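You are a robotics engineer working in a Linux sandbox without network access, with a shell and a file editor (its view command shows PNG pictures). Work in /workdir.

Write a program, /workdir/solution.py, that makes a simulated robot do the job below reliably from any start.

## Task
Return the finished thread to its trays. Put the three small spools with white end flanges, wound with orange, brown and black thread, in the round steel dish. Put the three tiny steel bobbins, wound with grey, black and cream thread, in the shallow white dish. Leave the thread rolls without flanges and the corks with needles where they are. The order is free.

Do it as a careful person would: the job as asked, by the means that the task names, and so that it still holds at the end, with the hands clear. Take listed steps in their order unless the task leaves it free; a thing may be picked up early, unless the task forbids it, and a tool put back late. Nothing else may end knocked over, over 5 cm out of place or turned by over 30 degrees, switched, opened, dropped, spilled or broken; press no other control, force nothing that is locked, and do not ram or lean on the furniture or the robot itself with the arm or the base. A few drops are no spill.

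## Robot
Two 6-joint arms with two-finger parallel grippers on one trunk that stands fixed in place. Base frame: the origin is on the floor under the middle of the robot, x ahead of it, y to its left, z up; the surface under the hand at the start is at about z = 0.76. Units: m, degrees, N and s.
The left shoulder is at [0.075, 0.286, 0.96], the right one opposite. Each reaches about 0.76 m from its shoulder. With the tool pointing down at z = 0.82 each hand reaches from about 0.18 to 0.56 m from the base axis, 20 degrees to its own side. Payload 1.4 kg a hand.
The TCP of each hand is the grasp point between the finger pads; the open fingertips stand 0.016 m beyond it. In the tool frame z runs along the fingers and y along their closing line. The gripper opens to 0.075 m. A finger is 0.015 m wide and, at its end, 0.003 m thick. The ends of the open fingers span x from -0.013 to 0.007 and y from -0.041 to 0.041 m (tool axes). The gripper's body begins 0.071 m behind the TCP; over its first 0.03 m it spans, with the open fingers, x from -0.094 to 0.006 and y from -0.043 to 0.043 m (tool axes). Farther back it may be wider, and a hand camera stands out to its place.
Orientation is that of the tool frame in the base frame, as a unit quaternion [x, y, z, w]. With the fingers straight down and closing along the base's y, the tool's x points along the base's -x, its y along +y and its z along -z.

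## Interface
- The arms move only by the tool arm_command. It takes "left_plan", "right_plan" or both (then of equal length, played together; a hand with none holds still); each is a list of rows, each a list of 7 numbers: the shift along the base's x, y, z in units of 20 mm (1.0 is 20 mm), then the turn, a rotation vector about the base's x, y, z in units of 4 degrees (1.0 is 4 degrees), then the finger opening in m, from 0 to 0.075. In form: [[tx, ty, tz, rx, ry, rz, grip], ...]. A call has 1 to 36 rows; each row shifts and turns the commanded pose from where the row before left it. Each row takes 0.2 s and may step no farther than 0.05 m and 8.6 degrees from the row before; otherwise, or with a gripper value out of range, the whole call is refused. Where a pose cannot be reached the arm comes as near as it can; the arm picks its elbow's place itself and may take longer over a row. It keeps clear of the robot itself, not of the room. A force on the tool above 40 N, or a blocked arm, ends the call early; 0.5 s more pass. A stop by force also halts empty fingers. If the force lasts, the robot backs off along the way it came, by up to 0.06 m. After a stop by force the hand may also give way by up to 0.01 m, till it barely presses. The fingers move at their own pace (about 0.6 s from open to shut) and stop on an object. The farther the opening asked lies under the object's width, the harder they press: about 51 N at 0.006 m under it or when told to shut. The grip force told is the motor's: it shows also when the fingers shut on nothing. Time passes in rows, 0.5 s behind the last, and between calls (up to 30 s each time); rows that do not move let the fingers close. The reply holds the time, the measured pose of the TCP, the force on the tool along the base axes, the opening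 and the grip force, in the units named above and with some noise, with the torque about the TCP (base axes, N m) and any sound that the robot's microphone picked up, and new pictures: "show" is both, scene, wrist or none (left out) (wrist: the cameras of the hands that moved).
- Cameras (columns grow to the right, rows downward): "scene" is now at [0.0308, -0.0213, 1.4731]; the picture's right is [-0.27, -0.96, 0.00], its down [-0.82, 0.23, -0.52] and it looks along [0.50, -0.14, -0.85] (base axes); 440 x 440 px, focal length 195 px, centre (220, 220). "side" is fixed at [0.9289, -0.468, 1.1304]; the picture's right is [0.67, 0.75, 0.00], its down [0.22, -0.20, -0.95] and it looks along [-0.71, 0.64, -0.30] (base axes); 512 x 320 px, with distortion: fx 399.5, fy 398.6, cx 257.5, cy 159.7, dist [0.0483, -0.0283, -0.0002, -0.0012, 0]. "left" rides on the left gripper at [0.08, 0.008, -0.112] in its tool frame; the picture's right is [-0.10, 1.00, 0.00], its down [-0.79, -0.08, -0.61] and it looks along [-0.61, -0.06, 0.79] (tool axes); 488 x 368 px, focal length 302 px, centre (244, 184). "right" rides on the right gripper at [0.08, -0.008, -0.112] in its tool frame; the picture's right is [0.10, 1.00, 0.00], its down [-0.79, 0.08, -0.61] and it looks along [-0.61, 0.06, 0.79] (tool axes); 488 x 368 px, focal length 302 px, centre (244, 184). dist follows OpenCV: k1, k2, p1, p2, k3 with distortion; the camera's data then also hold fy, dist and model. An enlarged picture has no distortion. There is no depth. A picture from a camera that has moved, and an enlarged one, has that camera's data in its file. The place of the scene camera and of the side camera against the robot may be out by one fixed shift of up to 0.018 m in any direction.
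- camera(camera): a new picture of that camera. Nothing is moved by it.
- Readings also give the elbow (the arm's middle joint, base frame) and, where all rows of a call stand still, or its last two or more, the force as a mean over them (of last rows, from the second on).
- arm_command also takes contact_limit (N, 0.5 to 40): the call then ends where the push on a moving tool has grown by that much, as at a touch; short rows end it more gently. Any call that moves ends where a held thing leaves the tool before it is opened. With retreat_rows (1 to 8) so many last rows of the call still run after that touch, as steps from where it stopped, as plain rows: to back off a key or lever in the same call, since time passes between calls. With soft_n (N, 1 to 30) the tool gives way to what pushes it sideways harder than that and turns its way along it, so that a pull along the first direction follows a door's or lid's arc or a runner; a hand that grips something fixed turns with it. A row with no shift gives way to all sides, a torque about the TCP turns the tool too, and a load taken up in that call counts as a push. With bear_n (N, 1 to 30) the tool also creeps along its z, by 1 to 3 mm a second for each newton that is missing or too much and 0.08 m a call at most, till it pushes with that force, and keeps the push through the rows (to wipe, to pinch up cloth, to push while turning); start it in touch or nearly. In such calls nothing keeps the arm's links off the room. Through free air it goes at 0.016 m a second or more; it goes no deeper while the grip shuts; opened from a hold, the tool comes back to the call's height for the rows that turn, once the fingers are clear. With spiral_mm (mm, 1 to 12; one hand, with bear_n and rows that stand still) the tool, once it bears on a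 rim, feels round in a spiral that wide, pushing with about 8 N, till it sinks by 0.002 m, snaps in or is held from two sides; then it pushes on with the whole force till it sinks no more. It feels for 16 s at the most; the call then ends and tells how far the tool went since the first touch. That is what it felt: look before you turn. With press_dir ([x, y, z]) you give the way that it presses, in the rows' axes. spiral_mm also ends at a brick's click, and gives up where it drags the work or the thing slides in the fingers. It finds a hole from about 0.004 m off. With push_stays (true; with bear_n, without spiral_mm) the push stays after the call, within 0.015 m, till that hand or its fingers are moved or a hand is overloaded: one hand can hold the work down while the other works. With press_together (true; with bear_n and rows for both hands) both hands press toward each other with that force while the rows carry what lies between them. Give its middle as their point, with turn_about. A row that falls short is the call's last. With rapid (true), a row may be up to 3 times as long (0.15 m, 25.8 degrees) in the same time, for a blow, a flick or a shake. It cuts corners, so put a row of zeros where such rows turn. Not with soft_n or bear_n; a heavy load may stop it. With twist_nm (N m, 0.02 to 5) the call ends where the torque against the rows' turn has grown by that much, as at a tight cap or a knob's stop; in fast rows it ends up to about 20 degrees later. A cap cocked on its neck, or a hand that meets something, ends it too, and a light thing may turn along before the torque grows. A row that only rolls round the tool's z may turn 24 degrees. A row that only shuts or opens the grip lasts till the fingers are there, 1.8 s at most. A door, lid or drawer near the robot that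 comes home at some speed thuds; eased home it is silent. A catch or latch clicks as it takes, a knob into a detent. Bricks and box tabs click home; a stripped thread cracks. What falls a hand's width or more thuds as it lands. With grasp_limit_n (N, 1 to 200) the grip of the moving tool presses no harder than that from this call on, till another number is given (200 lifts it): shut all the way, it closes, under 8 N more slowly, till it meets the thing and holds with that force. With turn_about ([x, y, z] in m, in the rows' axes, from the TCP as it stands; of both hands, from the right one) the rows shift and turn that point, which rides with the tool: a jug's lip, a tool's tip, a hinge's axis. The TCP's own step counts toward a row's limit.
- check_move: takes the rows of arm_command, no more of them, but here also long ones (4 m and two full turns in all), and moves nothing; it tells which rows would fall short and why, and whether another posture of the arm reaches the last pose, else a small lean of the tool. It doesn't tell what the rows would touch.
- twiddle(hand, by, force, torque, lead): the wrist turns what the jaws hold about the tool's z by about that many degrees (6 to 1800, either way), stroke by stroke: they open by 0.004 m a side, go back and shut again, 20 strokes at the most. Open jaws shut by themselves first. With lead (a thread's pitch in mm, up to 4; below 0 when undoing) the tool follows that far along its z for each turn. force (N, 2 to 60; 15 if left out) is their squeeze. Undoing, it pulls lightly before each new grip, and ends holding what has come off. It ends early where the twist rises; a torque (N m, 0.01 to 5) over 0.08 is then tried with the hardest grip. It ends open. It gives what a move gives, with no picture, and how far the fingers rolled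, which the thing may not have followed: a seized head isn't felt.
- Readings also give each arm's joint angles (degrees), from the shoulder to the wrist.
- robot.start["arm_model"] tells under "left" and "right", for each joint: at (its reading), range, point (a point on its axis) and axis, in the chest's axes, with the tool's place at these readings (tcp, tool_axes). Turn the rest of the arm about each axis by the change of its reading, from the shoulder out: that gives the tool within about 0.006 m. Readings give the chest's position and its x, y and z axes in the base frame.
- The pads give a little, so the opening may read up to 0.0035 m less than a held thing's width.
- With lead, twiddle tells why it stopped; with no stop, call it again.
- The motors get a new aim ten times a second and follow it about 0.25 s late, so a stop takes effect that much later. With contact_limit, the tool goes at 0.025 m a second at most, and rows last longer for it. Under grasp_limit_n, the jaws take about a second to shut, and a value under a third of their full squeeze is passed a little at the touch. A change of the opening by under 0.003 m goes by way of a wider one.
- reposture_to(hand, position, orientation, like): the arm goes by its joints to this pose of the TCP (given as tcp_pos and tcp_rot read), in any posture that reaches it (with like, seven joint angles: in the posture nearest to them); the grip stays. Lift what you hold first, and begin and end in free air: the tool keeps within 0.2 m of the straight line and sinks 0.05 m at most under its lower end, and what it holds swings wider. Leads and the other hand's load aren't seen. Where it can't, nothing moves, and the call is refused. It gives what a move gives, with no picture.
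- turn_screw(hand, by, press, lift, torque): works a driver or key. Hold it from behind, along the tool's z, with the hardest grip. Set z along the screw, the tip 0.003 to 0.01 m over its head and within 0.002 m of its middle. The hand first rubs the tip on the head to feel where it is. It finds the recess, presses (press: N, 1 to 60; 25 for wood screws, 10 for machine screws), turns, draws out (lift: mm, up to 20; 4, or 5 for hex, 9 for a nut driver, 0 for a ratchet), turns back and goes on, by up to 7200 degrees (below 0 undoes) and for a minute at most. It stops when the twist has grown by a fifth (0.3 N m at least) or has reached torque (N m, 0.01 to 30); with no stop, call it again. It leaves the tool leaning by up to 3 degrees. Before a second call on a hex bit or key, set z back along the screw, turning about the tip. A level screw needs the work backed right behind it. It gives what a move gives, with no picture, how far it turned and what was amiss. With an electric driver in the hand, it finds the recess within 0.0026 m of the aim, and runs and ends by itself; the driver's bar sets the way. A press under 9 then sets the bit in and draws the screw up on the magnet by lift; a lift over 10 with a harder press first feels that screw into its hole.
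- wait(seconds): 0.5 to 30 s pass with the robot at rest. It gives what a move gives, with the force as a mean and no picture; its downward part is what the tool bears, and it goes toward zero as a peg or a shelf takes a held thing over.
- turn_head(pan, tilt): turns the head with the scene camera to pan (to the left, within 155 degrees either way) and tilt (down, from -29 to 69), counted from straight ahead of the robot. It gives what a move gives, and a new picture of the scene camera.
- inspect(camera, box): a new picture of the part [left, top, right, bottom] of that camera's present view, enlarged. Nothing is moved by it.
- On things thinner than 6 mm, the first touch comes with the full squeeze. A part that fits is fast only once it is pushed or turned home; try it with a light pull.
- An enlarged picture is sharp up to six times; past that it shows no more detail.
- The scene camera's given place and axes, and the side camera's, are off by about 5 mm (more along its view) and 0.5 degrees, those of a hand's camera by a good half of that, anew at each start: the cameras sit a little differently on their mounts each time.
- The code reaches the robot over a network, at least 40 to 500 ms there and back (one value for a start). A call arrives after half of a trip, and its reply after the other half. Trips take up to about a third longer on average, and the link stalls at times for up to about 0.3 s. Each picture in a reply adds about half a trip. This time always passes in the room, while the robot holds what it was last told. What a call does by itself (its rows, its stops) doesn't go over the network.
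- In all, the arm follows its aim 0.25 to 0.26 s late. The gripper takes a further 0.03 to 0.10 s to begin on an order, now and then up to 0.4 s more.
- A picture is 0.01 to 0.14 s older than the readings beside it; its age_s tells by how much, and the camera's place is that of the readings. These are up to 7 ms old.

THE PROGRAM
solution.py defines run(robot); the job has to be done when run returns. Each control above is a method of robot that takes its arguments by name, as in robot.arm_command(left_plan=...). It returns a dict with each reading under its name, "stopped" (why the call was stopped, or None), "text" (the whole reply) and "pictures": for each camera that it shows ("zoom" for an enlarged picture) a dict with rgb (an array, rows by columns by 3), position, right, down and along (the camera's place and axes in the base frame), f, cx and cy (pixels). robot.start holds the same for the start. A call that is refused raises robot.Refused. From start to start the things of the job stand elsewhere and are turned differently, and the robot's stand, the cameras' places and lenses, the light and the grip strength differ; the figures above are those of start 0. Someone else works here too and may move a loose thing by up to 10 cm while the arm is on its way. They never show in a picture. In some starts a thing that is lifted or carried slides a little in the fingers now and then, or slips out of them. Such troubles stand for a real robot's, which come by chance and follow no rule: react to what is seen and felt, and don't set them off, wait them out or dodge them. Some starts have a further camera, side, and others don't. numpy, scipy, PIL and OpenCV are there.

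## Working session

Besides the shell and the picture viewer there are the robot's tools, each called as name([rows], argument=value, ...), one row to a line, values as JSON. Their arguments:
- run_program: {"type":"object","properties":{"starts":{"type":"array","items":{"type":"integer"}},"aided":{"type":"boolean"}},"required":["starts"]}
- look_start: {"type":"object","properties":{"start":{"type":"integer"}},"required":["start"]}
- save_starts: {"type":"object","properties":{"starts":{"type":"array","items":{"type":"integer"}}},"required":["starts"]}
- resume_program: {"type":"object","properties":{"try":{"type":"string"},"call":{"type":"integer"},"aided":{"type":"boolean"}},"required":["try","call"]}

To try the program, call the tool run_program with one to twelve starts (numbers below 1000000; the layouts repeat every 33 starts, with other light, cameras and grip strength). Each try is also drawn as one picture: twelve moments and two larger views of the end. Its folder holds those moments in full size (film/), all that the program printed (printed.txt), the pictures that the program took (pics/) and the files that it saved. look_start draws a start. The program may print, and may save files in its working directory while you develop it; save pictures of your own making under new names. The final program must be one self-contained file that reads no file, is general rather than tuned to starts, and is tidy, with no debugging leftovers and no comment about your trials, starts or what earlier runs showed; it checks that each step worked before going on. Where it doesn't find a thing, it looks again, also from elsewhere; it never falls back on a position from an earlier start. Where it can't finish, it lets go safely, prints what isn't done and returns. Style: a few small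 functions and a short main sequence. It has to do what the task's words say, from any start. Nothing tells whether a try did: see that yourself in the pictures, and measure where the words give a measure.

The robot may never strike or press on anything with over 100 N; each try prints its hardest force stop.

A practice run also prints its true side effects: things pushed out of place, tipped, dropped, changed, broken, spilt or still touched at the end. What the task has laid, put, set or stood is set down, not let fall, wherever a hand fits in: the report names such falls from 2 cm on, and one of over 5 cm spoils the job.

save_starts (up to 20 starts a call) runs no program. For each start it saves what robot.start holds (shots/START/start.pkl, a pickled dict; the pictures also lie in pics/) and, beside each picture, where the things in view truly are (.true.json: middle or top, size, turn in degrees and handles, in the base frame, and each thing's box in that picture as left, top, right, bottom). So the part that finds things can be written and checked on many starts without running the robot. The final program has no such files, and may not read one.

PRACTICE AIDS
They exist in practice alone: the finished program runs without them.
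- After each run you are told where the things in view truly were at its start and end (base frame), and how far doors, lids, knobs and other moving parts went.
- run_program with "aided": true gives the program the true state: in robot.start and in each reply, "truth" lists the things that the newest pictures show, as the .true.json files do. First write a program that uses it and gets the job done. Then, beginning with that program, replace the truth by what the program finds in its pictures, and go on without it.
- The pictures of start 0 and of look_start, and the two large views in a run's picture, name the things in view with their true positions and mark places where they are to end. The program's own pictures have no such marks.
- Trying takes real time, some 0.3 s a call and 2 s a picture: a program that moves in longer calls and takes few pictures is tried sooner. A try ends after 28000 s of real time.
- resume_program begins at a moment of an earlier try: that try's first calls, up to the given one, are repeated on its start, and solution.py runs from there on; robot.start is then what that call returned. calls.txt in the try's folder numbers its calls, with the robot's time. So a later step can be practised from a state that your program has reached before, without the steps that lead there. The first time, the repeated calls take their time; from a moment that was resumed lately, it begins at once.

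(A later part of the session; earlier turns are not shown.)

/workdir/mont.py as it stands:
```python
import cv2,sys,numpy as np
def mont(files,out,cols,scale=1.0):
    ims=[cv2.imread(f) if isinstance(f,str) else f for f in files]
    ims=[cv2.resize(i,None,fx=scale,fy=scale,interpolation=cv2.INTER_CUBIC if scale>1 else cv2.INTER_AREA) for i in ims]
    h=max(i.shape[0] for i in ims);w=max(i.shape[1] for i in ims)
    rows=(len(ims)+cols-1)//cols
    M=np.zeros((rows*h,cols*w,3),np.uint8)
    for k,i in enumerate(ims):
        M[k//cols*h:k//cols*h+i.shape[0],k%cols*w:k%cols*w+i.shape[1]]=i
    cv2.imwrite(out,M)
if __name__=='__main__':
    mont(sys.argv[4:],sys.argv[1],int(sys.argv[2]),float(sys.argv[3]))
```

```bash
cd /workdir && sed -n 420,1100p core.py
```

```text
class Scene:
    """What the head sees: the table's relief, the dish for each kind of reel, and the reels."""

    def __init__(self, tops, earliest):
        self.tops = tops
        heights, self.trust = height_map(tops)
        self.heights = heights.clip(0) * (self.trust > 0.45)
        pixels = np.dstack(np.indices(MAP_SHAPE)[::-1]) + 0.5
        self.points = tops[0].at_height(pixels, TABLE + self.heights)
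        self.flat = tops[0].at_height(pixels, TABLE + 0.015)
        self.changed = blur((texture(tops[0].rgb) - texture(earliest.rgb)) ** 2, 6) > 0.7
        self.dishes = {kind: find_dish(dish, tops) for kind, dish in HOME.items()}
        self.reels = []
        bumps = cv2.morphologyEx(self.heights, cv2.MORPH_TOPHAT, np.ones((45, 45)))
        self.find_reels(SPOOL, blur(self.heights, 6) > 0.014)
        self.find_reels(BOBBIN, (blur(bumps, 3) > 0.005) & (blur(self.heights, 3) < 0.028))

    def find_reels(self, kind, right_height):
        """Add the best matches of this kind. Less proof is asked in its dish and where the picture has changed."""
        top = self.tops[0]
        in_dish = top.uncovered([self.dishes[kind].surface(0.01)], 0) == 0
        odds = np.where(self.changed | in_dish, 1.5, right_height) * top.uncovered([reel.surface(0.005) for reel in self.reels], 4)
        guesses = [self.grounded(guess) for guess in candidates(kind, top, 24, odds)]
        fits = [fitted(guess, self.tops, 0.0015, 0.002, 0.1, 200) for guess in guesses]
        self.debug = getattr(self, "debug", []) + list(zip(guesses, fits))
        for guess, reel in zip(guesses, fits):
            end_in_sight = min(abs(reel.axis @ unit(top.eye - reel.centre)), 0.5)
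            reel.score = guess.score * (0.5 + np.mean([view.support(reel) for view in self.tops])) * (0.8 + 0.4 * end_in_sight)
        found = []
        for reel in sorted(fits, key=lambda reel: -reel.score):
            if reel.score > LIKELY and not any(other.covers(reel.centre, 0.003) for other in found):
                found.append(self.grounded(reel))
        self.reels += found[:COUNT]

    def grounded(self, reel):
        """The reel shifted along the line of sight till it rests on the table or in the dish that it is seen in."""
        top, floor = self.tops[0], TABLE
        if abs(reel.axis[2]) < 0.25 or abs(reel.axis[2]) > 0.95:
            reel = replace(reel, axis=unit(reel.axis * [1, 1, 0]) if abs(reel.axis[2]) < 0.25 else UP)
        floor += sum(dish.kind.floor[1] for dish in self.dishes.values() if dish.covers(reel.centre, 0))
        return replace(reel, centre=top.at_height(top.project(reel.centre), floor + reel.extent(UP)))

    def at_home(self, reel):
        dish = self.dishes[reel.kind]
        return norm((reel.centre - dish.centre)[:2]) < dish.kind.radius - 0.01

    def strays(self):
        return [reel for reel in self.reels if not self.at_home(reel)]

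    def shortfall(self):
        """What is not done yet, in words."""
        counts = {kind: sum(reel.kind == kind and self.at_home(reel) for reel in self.reels) for kind in HOME}
        return ", ".join(f"{count} of {COUNT} {kind.name}s seen in the {HOME[kind].name}"
                         for kind, count in counts.items() if count < COUNT)

    def room(self, without=None):
        """The free room between the known things and the rest of the relief, rid of its specks."""
        surfaces = {thing: thing.surface(VOXEL / 2) for thing in (*self.dishes.values(), *self.reels)}
        heights = ndimage.percentile_filter((self.heights * self.tops[0].uncovered(surfaces.values(), 4))[::2, ::2], 33, 7)
        solid = heights > 0.003
        clutter = self.tops[0].at_height(2 * np.argwhere(solid)[:, ::-1], TABLE + heights[solid])
        surfaces.pop(without, None)
        return Room(np.concatenate([clutter, *surfaces.values()]))

    @cached_property
    def landmarks(self):
        grey = np.log(self.tops[0].rgb.mean(axis=2, dtype=np.float32) + 40)
        corners = cv2.goodFeaturesToTrack(blur(grey, 1), 1500, 0.002, 9, mask=np.uint8(self.trust > 0.55), blockSize=9)
        return corners[:, 0].astype(int)

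    def sightings(self, view, ground, shrink, half, reach):
        """Landmarks of the map and the pixels where the view shows them, sought within reach of where they should be."""
        pixels = np.float32(view.project(ground[::shrink, ::shrink]))
        usable = sample(view.clear, pixels) > 0.9
        seen = texture(sample(blur(view.rgb, 0.4 * shrink), pixels)) * usable
        known = texture(blur(self.tops[0].rgb, 0.4 * shrink)[::shrink, ::shrink])
        points, spots = [], []
        for col, row in self.landmarks // shrink:
            if usable[row, col]:
                patch, window = (cv2.getRectSubPix(image, (2 * size + 1,) * 2, (float(col), float(row)))
                                 for image, size in ((known, half), (seen, half + reach)))
                scores = cv2.matchTemplate(window, patch, cv2.TM_CCORR) / np.sum(patch ** 2)
                _, best, _, at = cv2.minMaxLoc(scores)
                if best > 0.35:
                    points.append(self.points[row * shrink, col * shrink])
                    spots.append(np.add(at, (col, row)) - reach + 0.5)
        if len(points) < 12:
            raise Trouble("the hand's camera does not know this place")
        return np.array(points), np.float64(sample(pixels, np.array(spots)))

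    def located(self, view):
        """A hand's view at its true place, and how many landmarks bear that out."""
        view, first = resected(view, *self.sightings(view, self.flat, 2, 10, 35), 8)
        view, count = resected(view, *self.sightings(view, self.points, 1, 11, 12), 3)
        view, last = resected(view, *self.sightings(view, self.points, 1, 9, 4), 2)
        self.counts = first, count, last
        return view, count


def resected(view, points, pixels, tolerance):
    """The view placed so that as many of the points as possible fall on their pixels."""
    local = (points - view.eye) @ view.pose[:3, :3]
    ok, turn, shift, kept = cv2.solvePnPRansac(local, (pixels - view.centre) / view.f, np.eye(3), None, iterationsCount=3000,
                                               reprojectionError=tolerance / view.f, confidence=0.9999, flags=cv2.SOLVEPNP_AP3P)
    if not ok or len(kept) < 10:
        raise Trouble("the hand's camera does not know this place")

    def placed(x):
        return replace(view, pose=view.pose @ twist(x))

    def misses(x, kept):
        return np.r_[(placed(x).project(points[kept]) - pixels[kept]).ravel(), x[:3] / 0.1, x[3:] / 0.02]

    x = least_squares(misses, np.zeros(6), args=(kept.ravel(),), x_scale=0.01).x
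    x = least_squares(misses, x, args=(slice(None),), loss="cauchy", f_scale=tolerance / 3, x_scale=0.01).x
    return placed(x), np.sum(norm(placed(x).project(points) - pixels) < tolerance)


# ---------------------------------------------------------------- planning

def gripper_parts(opening, step=0.005):
    """Points over the two fingers, the body and the camera, in tool axes."""
    z = np.arange(0.016, -0.062, -step)
    back, thickness = (np.interp(z, FINGER_SECTIONS[:, 0], FINGER_SECTIONS[:, i]) for i in (1, 2))
    finger = np.concatenate([subdivided(np.array([(0.006, 0, h), (0.006, t, h), (b, t, h), (b, 0, h)]), step + t / 2)
                             for h, b, t in zip(z, back, thickness)]) + [0, opening / 2, 0]
    body = np.mgrid[-0.1:0.012:9j, -0.048:0.048:7j, -0.11:-0.066:2j].reshape(3, -1).T
    camera = np.mgrid[0.072:0.108:3j, -0.022:0.022:3j, -0.14:-0.107:2j].reshape(3, -1).T
    return finger, finger * [1, -1, 1], body, camera


SHUT = np.concatenate(gripper_parts(0))
SPREAD = np.concatenate(gripper_parts(1)) - SHUT


def gripper(opening):
    return SHUT + np.multiply.outer(opening, SPREAD)


class Room:
    """How far each place over the table is from the nearest obstacle; below zero inside one."""

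    def __init__(self, points):
        self.shape = np.r_[np.array(MAP_SHAPE) * PIXEL / VOXEL, 60].astype(int)
        self.relief = np.zeros(self.shape[:2], np.float32)
        np.maximum.at(self.relief, self.cells(points)[:2], points[:, 2] - TABLE)
        layers = []
        for z in (np.arange(self.shape[2]) + 0.5) * VOXEL:
            beside = (cv2.distanceTransform(np.uint8(self.relief < z), cv2.DIST_L2, 5) - 0.5) * VOXEL
            layer = np.where(self.relief < z, beside, z - self.relief)
            layers.append(np.minimum(layer, layers[-1] + 1.5 * VOXEL) if layers else layer)
        self.distances = np.float32(np.dstack(layers))

    def cells(self, points):
        index = (points - [*MAP_CORNER, TABLE]) / [-VOXEL, -VOXEL, VOXEL]
        return tuple(np.moveaxis(index.astype(int).clip(0, self.shape - 1), -1, 0))

    def clearance(self, points):
        return self.distances[self.cells(points)].min(axis=-1)

    def bare_spot(self):
        """The freest part of the table that both hands reach."""
        spots = np.mgrid[0.28:0.48:21j, -0.08:0.08:17j, TABLE:TABLE:1j].reshape(3, -1).T
        return Thing(BARE_TABLE, spots[self.clearance(spots[:, None]).argmax()], UP)

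    def risk(self, pose, opening):
        """The cost of bringing the fingers to a pose, or away from it."""
        return tight(np.min([self.clearance(carried(backed(pose, d), gripper(opening))) for d in (0, 0.025)], axis=0))


def beyond(value, limit, scale):
    return (np.maximum(value - limit, 0) / scale) ** 2


def tight(clearance):
    return beyond(0.009, clearance, 0.004)


@dataclass
class Plan:
    thing: Thing
    pose: np.ndarray
    opening: float
    cost: float


def plan_grasp(hand, room, reel, yaw):
    """The best way to take the reel with the hand turned to about this yaw."""
    height = reel.extent(UP)
    bite = min(height - 0.002, 0.011)
    sizes = np.array([2 * reel.kind.radius, reel.kind.length])

    def plan(x):
        pose = np.r_[reel.centre, yaw, 0, 0] + x[..., :3] @ np.eye(3, 6, 3)
        tool = attitude(pose)
        pose[..., :3] -= tool @ [-0.002, 0, 0.016 - bite]
        width = 2 * reel.extent(tool[..., 1])
        opening = np.minimum(width + 0.014 + x[..., 3].clip(-0.008), 0.075)
        lift = (reel.centre[2] - height + 0.0015 - carried(pose, gripper(opening))[..., 2].min(axis=-1)).clip(0)
        pose = raised(pose, lift)
        facing = np.abs(tool[..., 1] @ reel.axis)
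        askew = np.minimum(facing ** 2, 1 - facing ** 2) / 0.2 ** 2
        cost = (room.risk(pose, opening) + tight((opening - width) / 2) + (opening - width) / 0.04 + hand.strain(raised(backed(pose, 0.03), 0.04))
                + askew + (lift / (0.4 * height)) ** 2 + (x[..., 1] / 0.4) ** 2 + (x[..., 2] / 0.6) ** 2 + 3 * width / sizes.min() - 3)
        return Plan(reel, pose, opening, cost)

    return plan(best_of(lambda x: -plan(x).cost, [0.4, 0.25, 0.35, 0.004])[0])


def plan_release(hand, scene, room, load, site):
    """The best way to set the load, given in tool axes, down on the floor of a site."""
    radius, floor = site.kind.floor[0], site.centre[2] - site.kind.length / 2 + site.kind.floor[1]
    opening = min(2 * load.extent(np.eye(3)[1]) + 0.008, 0.075)
    hull = load.surface(0.4 * load.kind.radius)
    others = [(reel.centre - site.centre)[:2] for reel in scene.reels if site.covers(reel.centre, 0)]

    def plan(x):
        pose = np.r_[site.centre, 0, 0, 0] + x * [1, 1, 0, 1, 1, 1]
        tool = attitude(pose)
        pose[..., :3] -= tool @ load.centre
        lowest = [carried(pose, points)[..., 2].min(axis=-1) - floor for points in (hull, gripper(opening))]
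        lift = np.abs(x[..., 2]) + 0.002 - np.minimum(*lowest)
        pose = raised(pose, lift)
        slope = np.abs((tool @ load.axis)[..., 2])
        cost = (0.5 * room.risk(pose, opening) + tight(room.clearance(carried(pose, hull)) + 0.003)
                + hand.strain(raised(pose, 0.06)) + ((lowest[0] + lift) / 0.006) ** 2
                + np.minimum(slope ** 2, 1 - slope ** 2) * load.kind.length / 0.005 + norm(x[..., 4:]) ** 2
                + beyond(norm(x[..., :2]), radius - load.kind.radius, 0.002) + 6 * (0.6 - norm(x[..., :2]) / radius).clip(0))
        if len(others) == 1:
            cost += norm(x[..., :2] - others[0]) / 0.01 - 2.5 * load.kind.radius / 0.01
        return Plan(site, pose, opening, cost + DETOUR * (site.kind == BARE_TABLE))

    return plan(best_of(lambda x: -plan(x).cost, [radius / 2.5, radius / 2.5, 0.004, 1.2, 0.35, 0.3], 1000, 12)[0])


def in_hand(reel, pose):
    tool = attitude(pose)
    return replace(reel, centre=(reel.centre - pose[:3]) @ tool * [1, 0, 1], axis=reel.axis @ tool)


def choose_release(hand, scene, room, load, origin=None):
    """Into the load's dish or, where this hand hardly gets there, onto a bare spot for the other hand."""
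    direct, spot = plan_release(hand, scene, room, load, scene.dishes[load.kind]), room.bare_spot()
    if direct.cost < DETOUR or origin is not None and spot.covers(origin, 0.03):
        return direct
    return min(direct, plan_release(hand, scene, room, load, spot), key=lambda plan: plan.cost)


def choose_grasp(hands, scene, room, reel, history):
    """The hand and grasp that make taking the reel and putting it down the easiest; a new grasp before a tried one."""
    options = []
    heading = np.arctan2(reel.axis[1], reel.axis[0] + 1e-9) % (np.pi / 2)
    for hand in hands:
        for yaw in heading + np.arange(-2, 2) * np.pi / 2:
            grasp = plan_grasp(hand, room, reel, yaw)
            grasp.cost += 3 * sum(norm((old.pose - grasp.pose)[:4] * [1, 1, 1, 0.03]) < 0.015 for old in history)
            options.append((hand, grasp))
    options = sorted(options, key=lambda option: option[1].cost)[:5]
    costs = [grasp.cost + choose_release(hand, scene, room, in_hand(reel, grasp.pose), reel.centre).cost for hand, grasp in options]
    return options[np.argmin(costs)]


def choose_reel(scene, history):
    """The next reel to fetch, if any: the least tried one, spools first and from near to far."""
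    def tries(reel):
        return sum(reel.covers(plan.thing.centre, 0) for plan in history)

    def credible(reel):
        delivered = sum(plan.thing.kind == HOME[reel.kind] for plan in history)
        better = sum(other.kind == reel.kind and other.score > reel.score for other in scene.strays())
        return delivered + better < COUNT or reel.score > CERTAIN

    reels = [reel for reel in scene.strays() if credible(reel) and tries(reel) < TRIES]
    return min(reels, key=lambda reel: (tries(reel), reel.kind != SPOOL, reel.centre[0]), default=None)


# ---------------------------------------------------------------- moving

class Hand:
    """An arm and its gripper. Poses are true ones: the readings, corrected by what the hand's camera saw."""

    def __init__(self, robot, side):
        self.robot, self.side, self.reading = robot, side, robot.start
        self.shoulder = np.r_[robot.start["arm_model"][side]["point"][0][:2], 0] + robot.start["chest position"]
        self.offset, self.skew = np.zeros(3), Rotation.identity()
        self.opening, self.load = self.width, None
        self.mount = self.find_mount(View.of(robot.start["pictures"][side]))

    @property
    def width(self):
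        return min(self.reading[f"{self.side}_gripper_width"], 0.075)

    @property
    def tool(self):
        rotation = self.skew * Rotation.from_quat(self.reading[f"{self.side}_tcp_rot"])
        return frame(rotation.as_matrix(), self.offset + self.reading[f"{self.side}_tcp_pos"])

    @property
    def pose(self):
        return np.r_[self.tool[:3, 3], Rotation.from_matrix(self.tool[:3, :3] @ DOWN).as_euler("ZXY")]

    def find_mount(self, view):
        """Where the camera sits on the tool, from where it sees the fingers."""
        view = view.moved(np.linalg.inv(self.tool))
        edge = segments(subdivided(FINGER_EDGE + [0, self.width / 2, 0], 0.002))
        edges = np.r_[edge, edge * [1, -1, 1]]
        shift, _ = best_of(lambda x: view.agreement(edges + x[:, None]), [0.003] * 3, 1500)
        return frame(position=-shift) @ view.pose

    def stretch(self, pose):
        """The arm's span, the wrist's roll and the arm's outward direction at a pose."""
        tool = attitude(pose)
        wrist = pose[..., :3] + tool @ [-0.044, 0, -0.1664] - self.shoulder
        outward = unit(wrist * [1, 1, 0])
        aside = np.cross(UP, outward)
        hinge = unit(np.cross(aside, tool[..., 2]))
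        span = norm(wrist - 0.074 * np.cross(hinge, aside) - 0.02 * outward)
        return span, np.arccos(np.sum(hinge * tool[..., 0], axis=-1).clip(-1, 1)), outward

    def strain(self, pose):
        """The cost of a pose that takes the arm to its limits or its camera too low."""
        span, roll, _ = self.stretch(pose)
        return (beyond(span, 0.47, 0.025) + beyond(span, 0.495, 0.003) + beyond(roll, 1.83, 0.05)
                + beyond(np.abs(pose[..., 3]), 2.6, 0.05) + beyond(-pose[..., 5], 0.5, 0.1))

    def reachable(self, path):
        """The path, drawn in where it would overstretch the arm."""
        span, _, outward = self.stretch(path)
        return path - (span - 0.505).clip(0)[:, None] * outward @ np.eye(3, 6)

    def command(self, rows, **options):
        plan = {f"{self.side}_plan": [[*map(float, row), float(self.opening)] for row in rows]}
        self.reading = self.robot.arm_command(**plan, grasp_limit_n=20, **options)
        if self.load and self.width < 0.003:
            self.load = None
            raise Trouble("the fingers are empty")
        if self.reading["stopped"]:
            raise Trouble(f"the {self.side} arm was stopped: {self.reading['stopped']}")

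    def grip(self, opening):
        self.opening = opening
        self.command(np.zeros((3, 6)))

    def let_go(self):
        self.grip(min(self.width + 0.009, 0.075))
        self.load = None

    def move(self, *goals, step=0.03):
        """Go through the goals, and end with a fading wiggle that frees the joints from their friction."""
        scale = np.repeat([1, 0.3], 3)
        path = subdivided(np.array([self.pose, *goals]) * scale, step) / scale
        path[1:] = self.reachable(path[1:])
        turns = Rotation.from_matrix(attitude(path[1:]) @ np.swapaxes(attitude(path[:-1]), 1, 2))
        outward = self.stretch(path[-1])[2]
        wiggle = np.outer(np.diff([0, 0, 1.1, -1.1, 0.85, -0.7, 0.55, -0.4, 0]), WIGGLE @ [outward, np.cross(UP, outward), UP])
        rows = np.r_[np.c_[np.diff(path[:, :3], axis=0), turns.as_rotvec(degrees=True)], wiggle] / np.repeat([0.02, 4], 3)
        for first in range(0, len(rows), 36):
            self.command(rows[first:first + 36])

    def shift(self, goal, tolerance=0.002, tries=2):
        """Go slowly to the goal without turning; tells what is still missing."""
        for _ in range(tries):
            if norm((goal - self.pose)[:3]) > tolerance:
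                self.move(np.r_[goal[:3], self.pose[3:]], step=0.008)
        return (goal - self.pose)[:3]

    def travel(self, room, goal):
        """Rise as far as needed to clear what is on the way, then go over the goal."""
        body = np.concatenate([gripper(max(self.width, self.opening)), *self.held()])
        path = np.linspace(self.pose, goal, 25)
        path[:, 2] = max(goal[2], self.pose[2])
        while room.clearance(carried(self.reachable(path), body)).min() < 0.025 and path[0, 2] < TABLE + 0.14:
            path = raised(path, 0.005)
        self.shift(path[0], 0.008)
        self.move(path[-1])
        if norm((self.pose - path[-1])[:3]) > 0.04:
            raise Trouble(f"the {self.side} arm does not get there")

    def held(self):
        return [self.load.surface(0.005)] if self.load else []

    def park(self):
        """Go up and aside, out of the head's view."""
        rest = np.array([0.33, np.copysign(0.37, self.shoulder[1]), TABLE + 0.13, 0, 0, 0])
        if norm((self.pose - rest)[:3]) > 0.04:
            self.shift(backed(self.pose, 0.03), tries=1)
            self.move(np.r_[self.pose[:2], max(self.pose[2], rest[2]), self.pose[3:]], rest)
        if norm((self.pose - rest)[:3]) > 0.04:
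            self.reading = self.robot.reposture_to(hand=self.side, position=raised(rest, 0.02)[:3].tolist(), orientation=[0, 1, 0, 0])

    def correct(self, tool):
        """Take this for the tool's true frame, unless the readings cannot be that far out."""
        offset = self.offset + (tool - self.tool)[:3, 3]
        skew = Rotation.from_matrix(tool[:3, :3] @ self.tool[:3, :3].T) * self.skew
        if norm(offset) > 0.03 or skew.magnitude() > np.radians(10):
            raise Trouble("the hand's camera does not know this place")
        self.offset, self.skew = offset, skew

    def look(self, scene):
        """Take a picture and correct the hand's pose by the landmarks in it; tells whether there were enough."""
        self.command(np.zeros((1, 6)), show="wrist")
        view = replace(View.of(self.reading["pictures"][self.side]), pose=self.mount)
        view.clear = view.uncovered([*gripper_parts(self.width)[:3], *self.held()], 7)
        sure = False
        scene.counts = None
        with suppress(Trouble):
            located, count = scene.located(view.moved(self.tool))
            if count >= 35:
                self.correct(located.pose @ np.linalg.inv(self.mount))
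                sure = True
        return view.moved(self.tool), sure

    def aim_at(self, scene, thing):
        """Make sure that the thing is where the head saw it, and correct the hand's place by its outline."""
        view, sure = self.look(scene)
        if thing.kind.rings:
            seen = fitted(thing, [view], *((0.003, 0.0005) if sure else (0.006, 0.004)), tries=2000)
            if seen.score < (0.36 if thing.kind.thread else 0.24):
                raise Trouble(f"the {thing.kind.name} is not where it was")
            self.correct(frame(position=thing.centre - seen.centre) @ self.tool)


# ---------------------------------------------------------------- the job

def pick_up(hand, scene, room, grasp):
    reel, near = grasp.thing, backed(grasp.pose, 0.03)
    hand.opening = grasp.opening
    hand.travel(room, raised(near, 0.04))
    for height in (0.04, 0.01):
        hand.move(raised(near, height))
        hand.aim_at(scene, reel)
    hand.shift(backed(grasp.pose, 2 * reel.extent(UP) + 0.002), 0.0015)
    hand.aim_at(scene, reel)
    hand.shift(backed(grasp.pose, 2 * reel.extent(UP)), 0.0025)
    if norm(hand.shift(grasp.pose)) > 0.008:
        raise Trouble(f"the fingers do not get down to the {reel.kind.name}")
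    hand.load = in_hand(reel, hand.pose)
    hand.grip(0)
    if min(abs(hand.width - size) for size in (2 * reel.kind.radius, reel.kind.length)) > 0.005:
        hand.let_go()
        raise Trouble(f"the fingers did not close on the {reel.kind.name}")


def put_down(hand, scene, room, release):
    hand.travel(room, raised(release.pose, 0.045))
    for height in (0.045, 0.03):
        hand.move(raised(release.pose, height), step=0.015)
        hand.aim_at(scene, release.thing)
    hand.shift(raised(release.pose, 0.025), tries=1)
    if norm(hand.shift(release.pose, 0.005, tries=1)) > 0.016:
        raise Trouble(f"the {hand.load.kind.name} does not get down")
    hand.let_go()


def look_around(head, hands, history):
    """Survey the table; from further outlooks while a reel is missing and none is seen to fetch."""
    for hand in hands:
        hand.park()
    scene = None
    for outlook in OUTLOOKS:
        with suppress(Trouble):
            scene = head.survey(*outlook)
            if any(hand.load for hand in hands) or choose_reel(scene, history) or not scene.shortfall():
                break
    if not scene:
        raise Trouble("the dishes are not in sight")
    return scene


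def carry_one(hands, scene, history):
    """Put down the reel that a hand still holds, or else fetch the next one. Tells whether there was one."""
    hand, origin = max(hands, key=lambda hand: bool(hand.load)), None
    reel = None if hand.load else choose_reel(scene, history)
    room = scene.room(reel)
    if reel:
        (hand, grasp), origin = choose_grasp(hands, scene, room, reel, history), reel.centre
        history.append(grasp)
        pick_up(hand, scene, room, grasp)
    if not hand.load:
        return False
    release = choose_release(hand, scene, room, hand.load, origin)
    put_down(hand, scene, room, release)
    history.append(release)
    return True


def stand_clear(hand, scene):
    """Leave what the hand still holds on the bare table, and take the hand away."""
    with suppress(Trouble, hand.robot.Refused):
        if hand.load:
            room = scene.room()
            put_down(hand, scene, room, plan_release(hand, scene, room, hand.load, room.bare_spot()))
    with suppress(Trouble, hand.robot.Refused):
        hand.park()


def run(robot):
    head, hands = Head(robot), [Hand(robot, side) for side in ("left", "right")]
    scene, history = None, []
    for _ in range(ROUNDS):
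        try:
            scene = look_around(head, hands, history)
            if not carry_one(hands, scene, history):
                break
        except (Trouble, robot.Refused) as trouble:
            print(f"Looking again: {trouble}")
    for hand in hands:
        stand_clear(hand, scene)
    shortfall = scene.shortfall() if scene else "the dishes were not found"
    print(f"Not done: {shortfall}" if shortfall else "Done: all spools and bobbins are in their dishes")
```

```bash
cd /workdir && cat harness.py ed.py rl.py kp.py; ls; ls runs | tail -30
```

```text
# ================================================================ DEV HARNESS
import pickle as _pk, time as _time, traceback as _tb
np.set_printoptions(precision=1, suppress=True, linewidth=200)
_run = run
_STATE = dict(n=0, t=0, out=None)
def _say(*a):
    print('[%d %.0fs]' % (_STATE['n'], _STATE['t']), *a, file=_STATE['out'], flush=True)
def _p(pose): return np.r_[pose[:2] * 1e3, (pose[2] - TABLE) * 1e3, np.degrees(pose[3:])]
class _Rec:
    def __init__(s, robot):
        s.r, s.start, s.Refused, s.f = robot, robot.start, robot.Refused, open('log.pkl', 'wb')
        s.dump('start', {}, robot.start)
    def dump(s, name, kw, r):
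        if isinstance(r, dict):
            r = dict(r); r['pictures'] = {k: {a: b for a, b in v.items() if a != 'rgb'} for k, v in r.get('pictures', {}).items()}
            _STATE['t'] = r.get('time_s', _STATE['t'])
        _pk.dump((name, kw, r), s.f); s.f.flush()
    def __getattr__(s, name):
        def call(**kw):
            _STATE['n'] += 1
            try: r = getattr(s.r, name)(**kw)
            except s.r.Refused as e:
                s.dump(name, kw, str(e)); _say('REFUSED', e); raise
            s.dump(name, kw, r)
            if r.get('stopped') or 'sound' in r['text'] or 'short' in r['text']: _say('NOTE', r.get('stopped'), [l for l in r['text'].split('\n') if 'sound' in l or 'short' in l])
            return r
        return call
def _wrap(owner, name, after):
    f = owner[name] if isinstance(owner, dict) else getattr(owner, name)
    def g(*a, **k):
        r = f(*a, **k); after(r, *a, **k); return r
    owner.__setitem__(name, g) if isinstance(owner, dict) else setattr(owner, name, g)
def _th(t): return '%s%s%s %.2f' % (t.kind.name[:2], _p(np.r_[t.centre]), 'U' if abs(t.axis[2]) > .9 else '%d/%d' % (np.degrees(np.arctan2(t.axis[1], t.axis[0])) % 180, np.degrees(np.arcsin(t.axis[2]))), t.score)
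_wrap(Head, 'survey', lambda r, *a: _say('SCENE', a[1:], ' | '.join(_th(t) for t in [*r.dishes.values(), *r.reels])))
_wrap(globals(), 'choose_grasp', lambda r, *a: _say('GRASP', r[0].side, _p(r[1].pose), 'open %.0f cost %.1f' % (r[1].opening * 1e3, r[1].cost)))
_wrap(globals(), 'plan_release', lambda r, h, *a: h.load and _say('RELEASE', r.thing.kind.name, _p(r.pose), 'cost %.1f' % r.cost))
_wrap(Hand, 'look', lambda r, h, *a: _say('  look', a[0].counts and [int(c) for c in a[0].counts], 'off', h.offset * 1e3, 'skew', h.skew.as_rotvec(degrees=True), 'at', _p(h.pose)))
_wrap(Hand, 'shift', lambda r, h, g, *a, **k: _say('  shift z%.0f' % ((g[2] - TABLE) * 1e3), (_p(h.pose) - _p(g))[:3], 'F', h.reading[h.side + '_force']))
_wrap(Hand, 'grip', lambda r, h, o: _say('  grip %.1f -> %.1f' % (o * 1e3, h.width * 1e3), _p(h.pose)))
_wrap(globals(), 'fitted', lambda r, t, v, *a, **k: v[0].clear is not None and _say('  fit', t.kind.name, (r.centre - t.centre) * 1e3, '%.2f %.2f' % (r.score, v[0].support(r))))
_wrap(Trouble, '__init__', lambda r, s, *a: 'know this' in a[0] or _say('TROUBLE', *a))
def _plain(t): return t and (t.kind.name, t.centre, t.axis, t.score)
def _keep(*a): _pk.dump(a, _STATE['keep']); _STATE['keep'].flush()
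_wrap(Head, 'survey', lambda r, *a: _keep('scene', _STATE['n'], [(cv2.imencode('.png', t.rgb)[1], t.pose, t.f, t.centre) for t in r.tops], [_plain(t) for t in [*r.dishes.values(), *r.reels]]))
_aim = Hand.aim_at
def _aim_at(h, scene, thing, *a, **k):
    _keep('aim', _STATE['n'] + 1, h.side, h.mount, h.offset, h.skew.as_rotvec(), _plain(h.load), _plain(thing))
    return _aim(h, scene, thing, *a, **k)
Hand.aim_at = _aim_at
def run(robot):
    _STATE['keep'] = open('keep.pkl', 'wb')
    _STATE['out'] = open('dev.txt', 'w')
    try: _run(_Rec(robot))
    except Exception: print(_tb.format_exc())
def edit(*pairs,f='core.py'):
    s=open(f).read()
    for a,b in zip(pairs[::2],pairs[1::2]):
        assert s.count(a)==1,(s.count(a),a)
        s=s.replace(a,b)
    open(f,'w').write(s)
def between(a,b,new,f='core.py'):
    s=open(f).read();assert s.count(a)==1,(s.count(a),a);i=s.index(a);j=s.index(b,i+1) if b else len(s)
    open(f,'w').write(s[:i]+new+s[j:])
import pickle,glob,cv2,numpy as np
def load(run):
    d=glob.glob(f'runs/{run}')[0];f=open(d+'/log.pkl','rb');L=[]
    while True:
        try:L.append(pickle.load(f))
        except EOFError:break
    files={k:iter(sorted(glob.glob(f'{d}/pics/*_{k}.png'),key=lambda p:int(p.split('/')[-1].split('_')[0]))) for k in('left','right','scene','side','zoom')}
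    for _,_,r in L:
        if isinstance(r,dict):
            for k,v in r['pictures'].items(): v['file']=next(files[k],None)
    return d,L
def pic(L,n):
    r=dict(L[n][2]);r['pictures']={k:dict(v,rgb=cv2.imread(v['file'])[...,::-1].copy()) for k,v in r['pictures'].items()}
    return r
from rl import *
from core import *
import core,sys,time
from mont import mont
np.set_printoptions(precision=1,suppress=True,linewidth=200)
KN={k.name:k for k in (SPOOL,BOBBIN,STEEL_DISH,WHITE_DISH,BARE_TABLE)}
TK={'thread spool':SPOOL,'bobbin':BOBBIN,'bobbin dish':STEEL_DISH,'button dish':WHITE_DISH}
def th(t): return t and Thing(KN[t[0]],*t[1:])
def keeps(d):
    f=open(d+'/keep.pkl','rb')
    while True:
        try:yield pickle.load(f)
        except EOFError:return
def tops_of(k): return [View(cv2.imdecode(t[0],1),*t[1:]) for t in k[2]]
def aims(run):
    d,L=load(run)
    for k in keeps(d):
        if k[0]=='scene': sc=k;continue
        _,n,side,mount,off,skew,ld,thing=k
        if n>=len(L) or side not in L[n][2]['pictures']: continue
        h=Hand.__new__(Hand);h.side,h.reading,h.mount,h.offset,h.skew,h.load=side,pic(L,n),mount,off,Rotation.from_rotvec(skew),th(ld)
        h.command=lambda *a,**k:None;h.shoulder=np.array([.06,.3 if side=='left' else -.3,.96])
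        yield n,sc,h,th(thing)
def view_of(h):
    view=replace(View.of(h.reading['pictures'][h.side]),pose=h.mount)
    view.clear=view.uncovered([*gripper_parts(h.width)[:3],*h.held()],7)
    return view.moved(h.tool)
def draw(v,things,cols=((0,0,255),(0,255,0)),text='',sc=1):
    im=cv2.resize(v.rgb[...,::-1],None,fx=sc,fy=sc,interpolation=cv2.INTER_CUBIC)
    if v.clear is not None: cv2.drawContours(im,[c*sc for c in cv2.findContours(np.uint8(v.clear),cv2.RETR_LIST,cv2.CHAIN_APPROX_SIMPLE)[0]],-1,(255,100,0),1)
    for t,c in zip(things,list(cols)+[cols[-1]]*20):
        for p in v.drawn(t.outline(v.eye))[0]: cv2.circle(im,tuple(int(x) for x in p*sc),1,c,-1)
    cv2.putText(im,text,(4,im.shape[0]-8),0,.55,(0,255,255),1)
    return im
def truth(L,a,b):
    T={}
    for n in range(max(a,0),b+1):
        for t in L[n][2].get('truth',[]):
            if t['name'] in TK: T[t['name'],tuple(np.round(np.array(t['centre'])/.004))]=t
    o=[]
    for t in T.values():
        y=np.radians(t['yaw']+90);tl=np.radians(t['tilt'])
        o.append(Thing(TK[t['name']],np.array(t['centre']),np.array([np.cos(y)*np.sin(tl),np.sin(y)*np.sin(tl),np.cos(tl)])))
    return o
core.py
core_v0.py
core_v10.py
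dev.py
ed.py
harness.py
kp.py
mont.py
pics
replay.py
rl.py
runs
shots
solution.py
start0
t1.py
t10.py
t11.py
t12.py
t13.py
t14.py
t15.py
t16.py
t17.py
t18.py
t19.py
t2.py
t20.py
t21.py
t22.py
t23.py
t24.py
t25.py
t26.py
t27.py
t28.py
t29.py
t3.py
t30.py
t31.py
t32.py
t33.py
t34.py
t4.py
t5.py
t6.py
t7.py
t8.py
t9.py
v
vis.py
005_start30
005_start8
006_start0
007_start0
007_start14
007_start27
008_start8
009_start0
009_start27
010_start0
010_start20
010_start27
010_start8
011_start10
011_start11
011_start12
011_start13
011_start2
011_start27
011_start3
011_start4
011_start5
011_start6
011_start7
011_start9
012_start12
013_start12
014_start12
015_start12
016_start12
```

```bash
cd /workdir && cat t34.py t25.py t21.py t28.py t16.py replay.py; df -h . | tail -1; free -m
```

```text
from kp import *
from multiprocessing import Pool
cv2.setNumThreads(1)
def cached(pat='011_*'):
    for f in sorted(glob.glob(f'runs/{pat}/aims.pkl')):
        yield from pickle.load(open(f,'rb'))
def view(a,pose=None): return View(cv2.imdecode(a['img'],1),a['pose'] if pose is None else pose,a['f'],a['c'],np.float32(a['clear']))
def err(a,v,seen):
    t=th(a['thing']);ld=th(a['load']);T=[th(x) for x in a['truth']]
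    tool=v.pose@np.linalg.inv(a['mount']);p=tool[:3,:3]@ld.centre+tool[:3,3]
    R=Rotation.from_rotvec(np.cross(seen.axis,t.axis));est=R.apply(p-seen.centre)
    D=[x for x in T if x.kind==t.kind];B=[x for x in T if x.kind==ld.kind and x.centre[2]>.8]
    if not D or not B: return np.full(3,np.nan)
    return (est-(B[0].centre-D[0].centre))*1e3
def methods(a):
    t=th(a['thing']);v=view(a);o={}
    o['prior']=v,t
    sure=a['counts'] is not None and a['counts'][1]>=35
    w=view(a,a['located']) if sure else v
    o['land']=w,t
    o['old']=w,fitted(t,[w],*((0.003, 0.0005) if sure else (0.006, 0.004)),0,2000)
    P=[v,v.shrunk(2),v.shrunk(4)]
    o['ms3']=v,fitted(t,P,.01,.008,0,1500,10)
    f=fitted(t,P[1:]+[v.shrunk(8)],.01,.008,.04,1000,8)
    o['ms5']=v,fitted(t,P,.01,.008,.04,1500,12)
    o['two']=v,fitted(f,P[:2],.002,.003,.02,700,8)
    return a['run'][9:]+':%d'%a['n'],t.kind.name,{k:(err(a,*x),x[1].score) for k,x in o.items()}
if __name__=='__main__':
    with Pool(2) as p: R=p.map(methods,[a for a in cached() if a['load'] and a['thing'][0]!='table'],4)
    pickle.dump(R,open('v/r34.pkl','wb'))
    for kind in('steel dish','white dish'):
        r=[x for x in R if x[1]==kind];print(kind,len(r))
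        for m in r[0][2]:
            e=np.array([x[2][m][0] for x in r]);s=np.array([x[2][m][1] for x in r]);ok=~np.isnan(e[:,0]);e=e[ok]
            print('  %6s'%m,ok.sum(),'xy',np.percentile(norm(e[:,:2]),[50,90,100]),'z',np.percentile(e[:,2],[0,10,50,90,100]),'score',np.percentile(s*100,[0,5,20,50]))
"""Cache the prior and located view of every aim, with the truth."""
from kp import *
cv2.setNumThreads(1)
def light_scene(k):
    sc=Scene.__new__(Scene);sc.tops=tops=tops_of(k);hh,sc.trust=height_map(tops);sc.heights=hh.clip(0)*(sc.trust>.45)
    px=np.dstack(np.indices(MAP_SHAPE)[::-1])+.5;sc.points=tops[0].at_height(px,TABLE+sc.heights);sc.flat=tops[0].at_height(px,TABLE+.015)
    return sc
if __name__=='__main__':
  for run in sys.argv[1:]:
    last=None;out=[];d,L=load(run)
    for n,k,h,t in aims(run):
        if k is not last: sc,last=light_scene(k),k
        v=view_of(h);sc.counts=None
        try: w=sc.located(v)[0].pose
        except Trouble: w=None
        T=[(x.kind.name,x.centre,x.axis) for x in truth(L,n,n)]
        ld=h.load and (h.load.kind.name,h.load.centre,h.load.axis)
        out.append(dict(run=run,n=n,img=cv2.imencode('.png',v.rgb)[1],pose=v.pose,f=v.f,c=v.centre,clear=np.uint8(v.clear),located=w,counts=sc.counts,hand=h.pose,mount=h.mount,width=h.width,side=h.side,thing=(t.kind.name,t.centre,t.axis),things=k[3],load=ld,truth=T))
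    pickle.dump(out,open(f'runs/{run}/aims.pkl','wb'))
from kp import *
ims=[]
for a in sys.argv[1:]:
    run,ns=a.split(':');ns=list(map(int,ns.split(',')))
    for n,k,h,t in aims(run):
        if n in ns:
            sc=Scene.__new__(Scene);sc.tops=tops=tops_of(k);hh,sc.trust=height_map(tops);sc.heights=hh.clip(0)*(sc.trust>.45)
            px=np.dstack(np.indices(MAP_SHAPE)[::-1])+.5;sc.points=tops[0].at_height(px,TABLE+sc.heights);sc.flat=tops[0].at_height(px,TABLE+.015)
            v,sure=h.look(sc);seen=fitted(t,[v],*((0.003, 0.0005) if sure else (0.006, 0.004)), tries=2000)
            ims.append(draw(v,[t,seen],text=f'{run} {n} {sure} {np.degrees(h.pose[3:]).round()}'))
mont(ims,'v/a.png',3)
"""Detection on every logged scene."""
from kp import *
cv2.setNumThreads(1)
def show(sc):
    o=[]
    for kind in (SPOOL,BOBBIN):
        rest=sorted([f for g,f in sc.debug if f.kind==kind and not any(r.covers(f.centre,.003) for r in sc.reels)],key=lambda f:-f.score)[:2]
        o.append(' '.join('%.1f%s'%(r.score,'h' if sc.at_home(r) else '') for r in sc.reels if r.kind==kind)+' ('+' '.join('%.1f@%d,%d'%(f.score,*f.centre[:2]*1e3) for f in rest)+')')
    return '%.2f %.2f '%tuple(d.score for d in sc.dishes.values())+' | '.join(o)
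if __name__=='__main__':
  for run in sys.argv[1:]:
    first={}
    for k in keeps('runs/'+run):
        if k[0]=='scene':
            tops=tops_of(k);sc=Scene(tops,first.setdefault(tuple(tops[0].eye.round(3)),tops[0]));print(run,k[1],show(sc),flush=True)
from t13 import *
class R: pass
for s in map(int,sys.argv[1:]):
    tops,T=pickle.load(open(f'v/gt{s}.pkl','rb'));t0=time.time();sc=Scene([View(*t) for t in tops]);TH=truth_things(T)
    print('start',s,round(time.time()-t0,1))
    r=R();r.start=pickle.load(open(f'shots/{s}/start.pkl','rb'));hands=[Hand(r,h) for h in('left','right')]
    print(' false',[(f.kind.name[0],round(float(g.score),1),round(float(f.score),2)) for g,f in sc.debug if g.score*f.score>3.5 and not any(t.covers(f.centre,.003) for t in TH if t.kind.thread)])
    for reel in sorted(sc.strays(),key=lambda reel: (reel.kind != SPOOL, reel.centre[0])):
        th=min(TH,key=lambda t:norm(t.centre-reel.centre))
        t0=time.time();room=sc.room(reel);t1=time.time();hand,g=choose_grasp(sc,room,hands,reel,[]);t2=time.time()
        load=in_hand(reel,g.pose);rel=plan_release(hand,sc,room,load,sc.dishes[reel.kind])
        new=replace(reel,centre=carried(rel.pose,load.centre[None])[0],axis=attitude(rel.pose)@load.axis)
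        print(' ',reel.kind.name[0],(reel.centre-th.centre)*1e3,hand.side[0],np.degrees(g.pose[3:]).round(),'op %.0f cost %.1f cl %.1f'%(g.opening*1e3,g.cost,1e3*room.clearance(carried(g.pose,gripper(g.opening)))),'|',((new.centre-sc.dishes[reel.kind].centre)*1e3).round(),np.degrees(rel.pose[3:]).round(),'cost %.1f cl %.1f %.1f str %.1f'%(rel.cost,1e3*room.clearance(carried(rel.pose,gripper(rel.opening))),1e3*room.clearance(new.surface(.003)),hand.strain(raised(rel.pose,.06))),'t %.1f %.1f'%(t1-t0,t2-t1))
        sc.reels[sc.reels.index(reel)]=new
"""Replays a logged run through its own solution.py and stores what each look saw."""
import sys,os,types,pickle,io
from rl import *
class End(BaseException):pass
class Fake:
    class Refused(Exception):pass
    def __init__(s,L): s.L,s.n=L,0;s.start=pic(L,0)
    def __getattr__(s,name):
        def call(**kw):
            s.n+=1
            if s.n>=len(s.L) or s.L[s.n][0]!=name: raise End
            return pic(s.L,s.n)
        return call
if __name__=='__main__':
    cv2.setNumThreads(1)
    for run in sys.argv[1:]:
        os.chdir('/workdir');d,L=load(run)
        for _,_,r in L:
            for v in r['pictures'].values(): v['file']='/workdir/'+v['file']
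        m=types.ModuleType('sol');sys.modules['sol']=m
        src=open(d+'/solution.py').read();src=src[:src.index('# ================================================================ DEV')]
        exec(src+open('harness.py').read(),m.__dict__)
        os.chdir(d)
        try:m.run(Fake(L))
        except End:print('diverged')
/dev/vda        252G  3.9G   78G   5% /
               total        used        free      shared  buff/cache   available
Mem:            3984         327        3529          13         355        3657
Swap:              0           0           0
```

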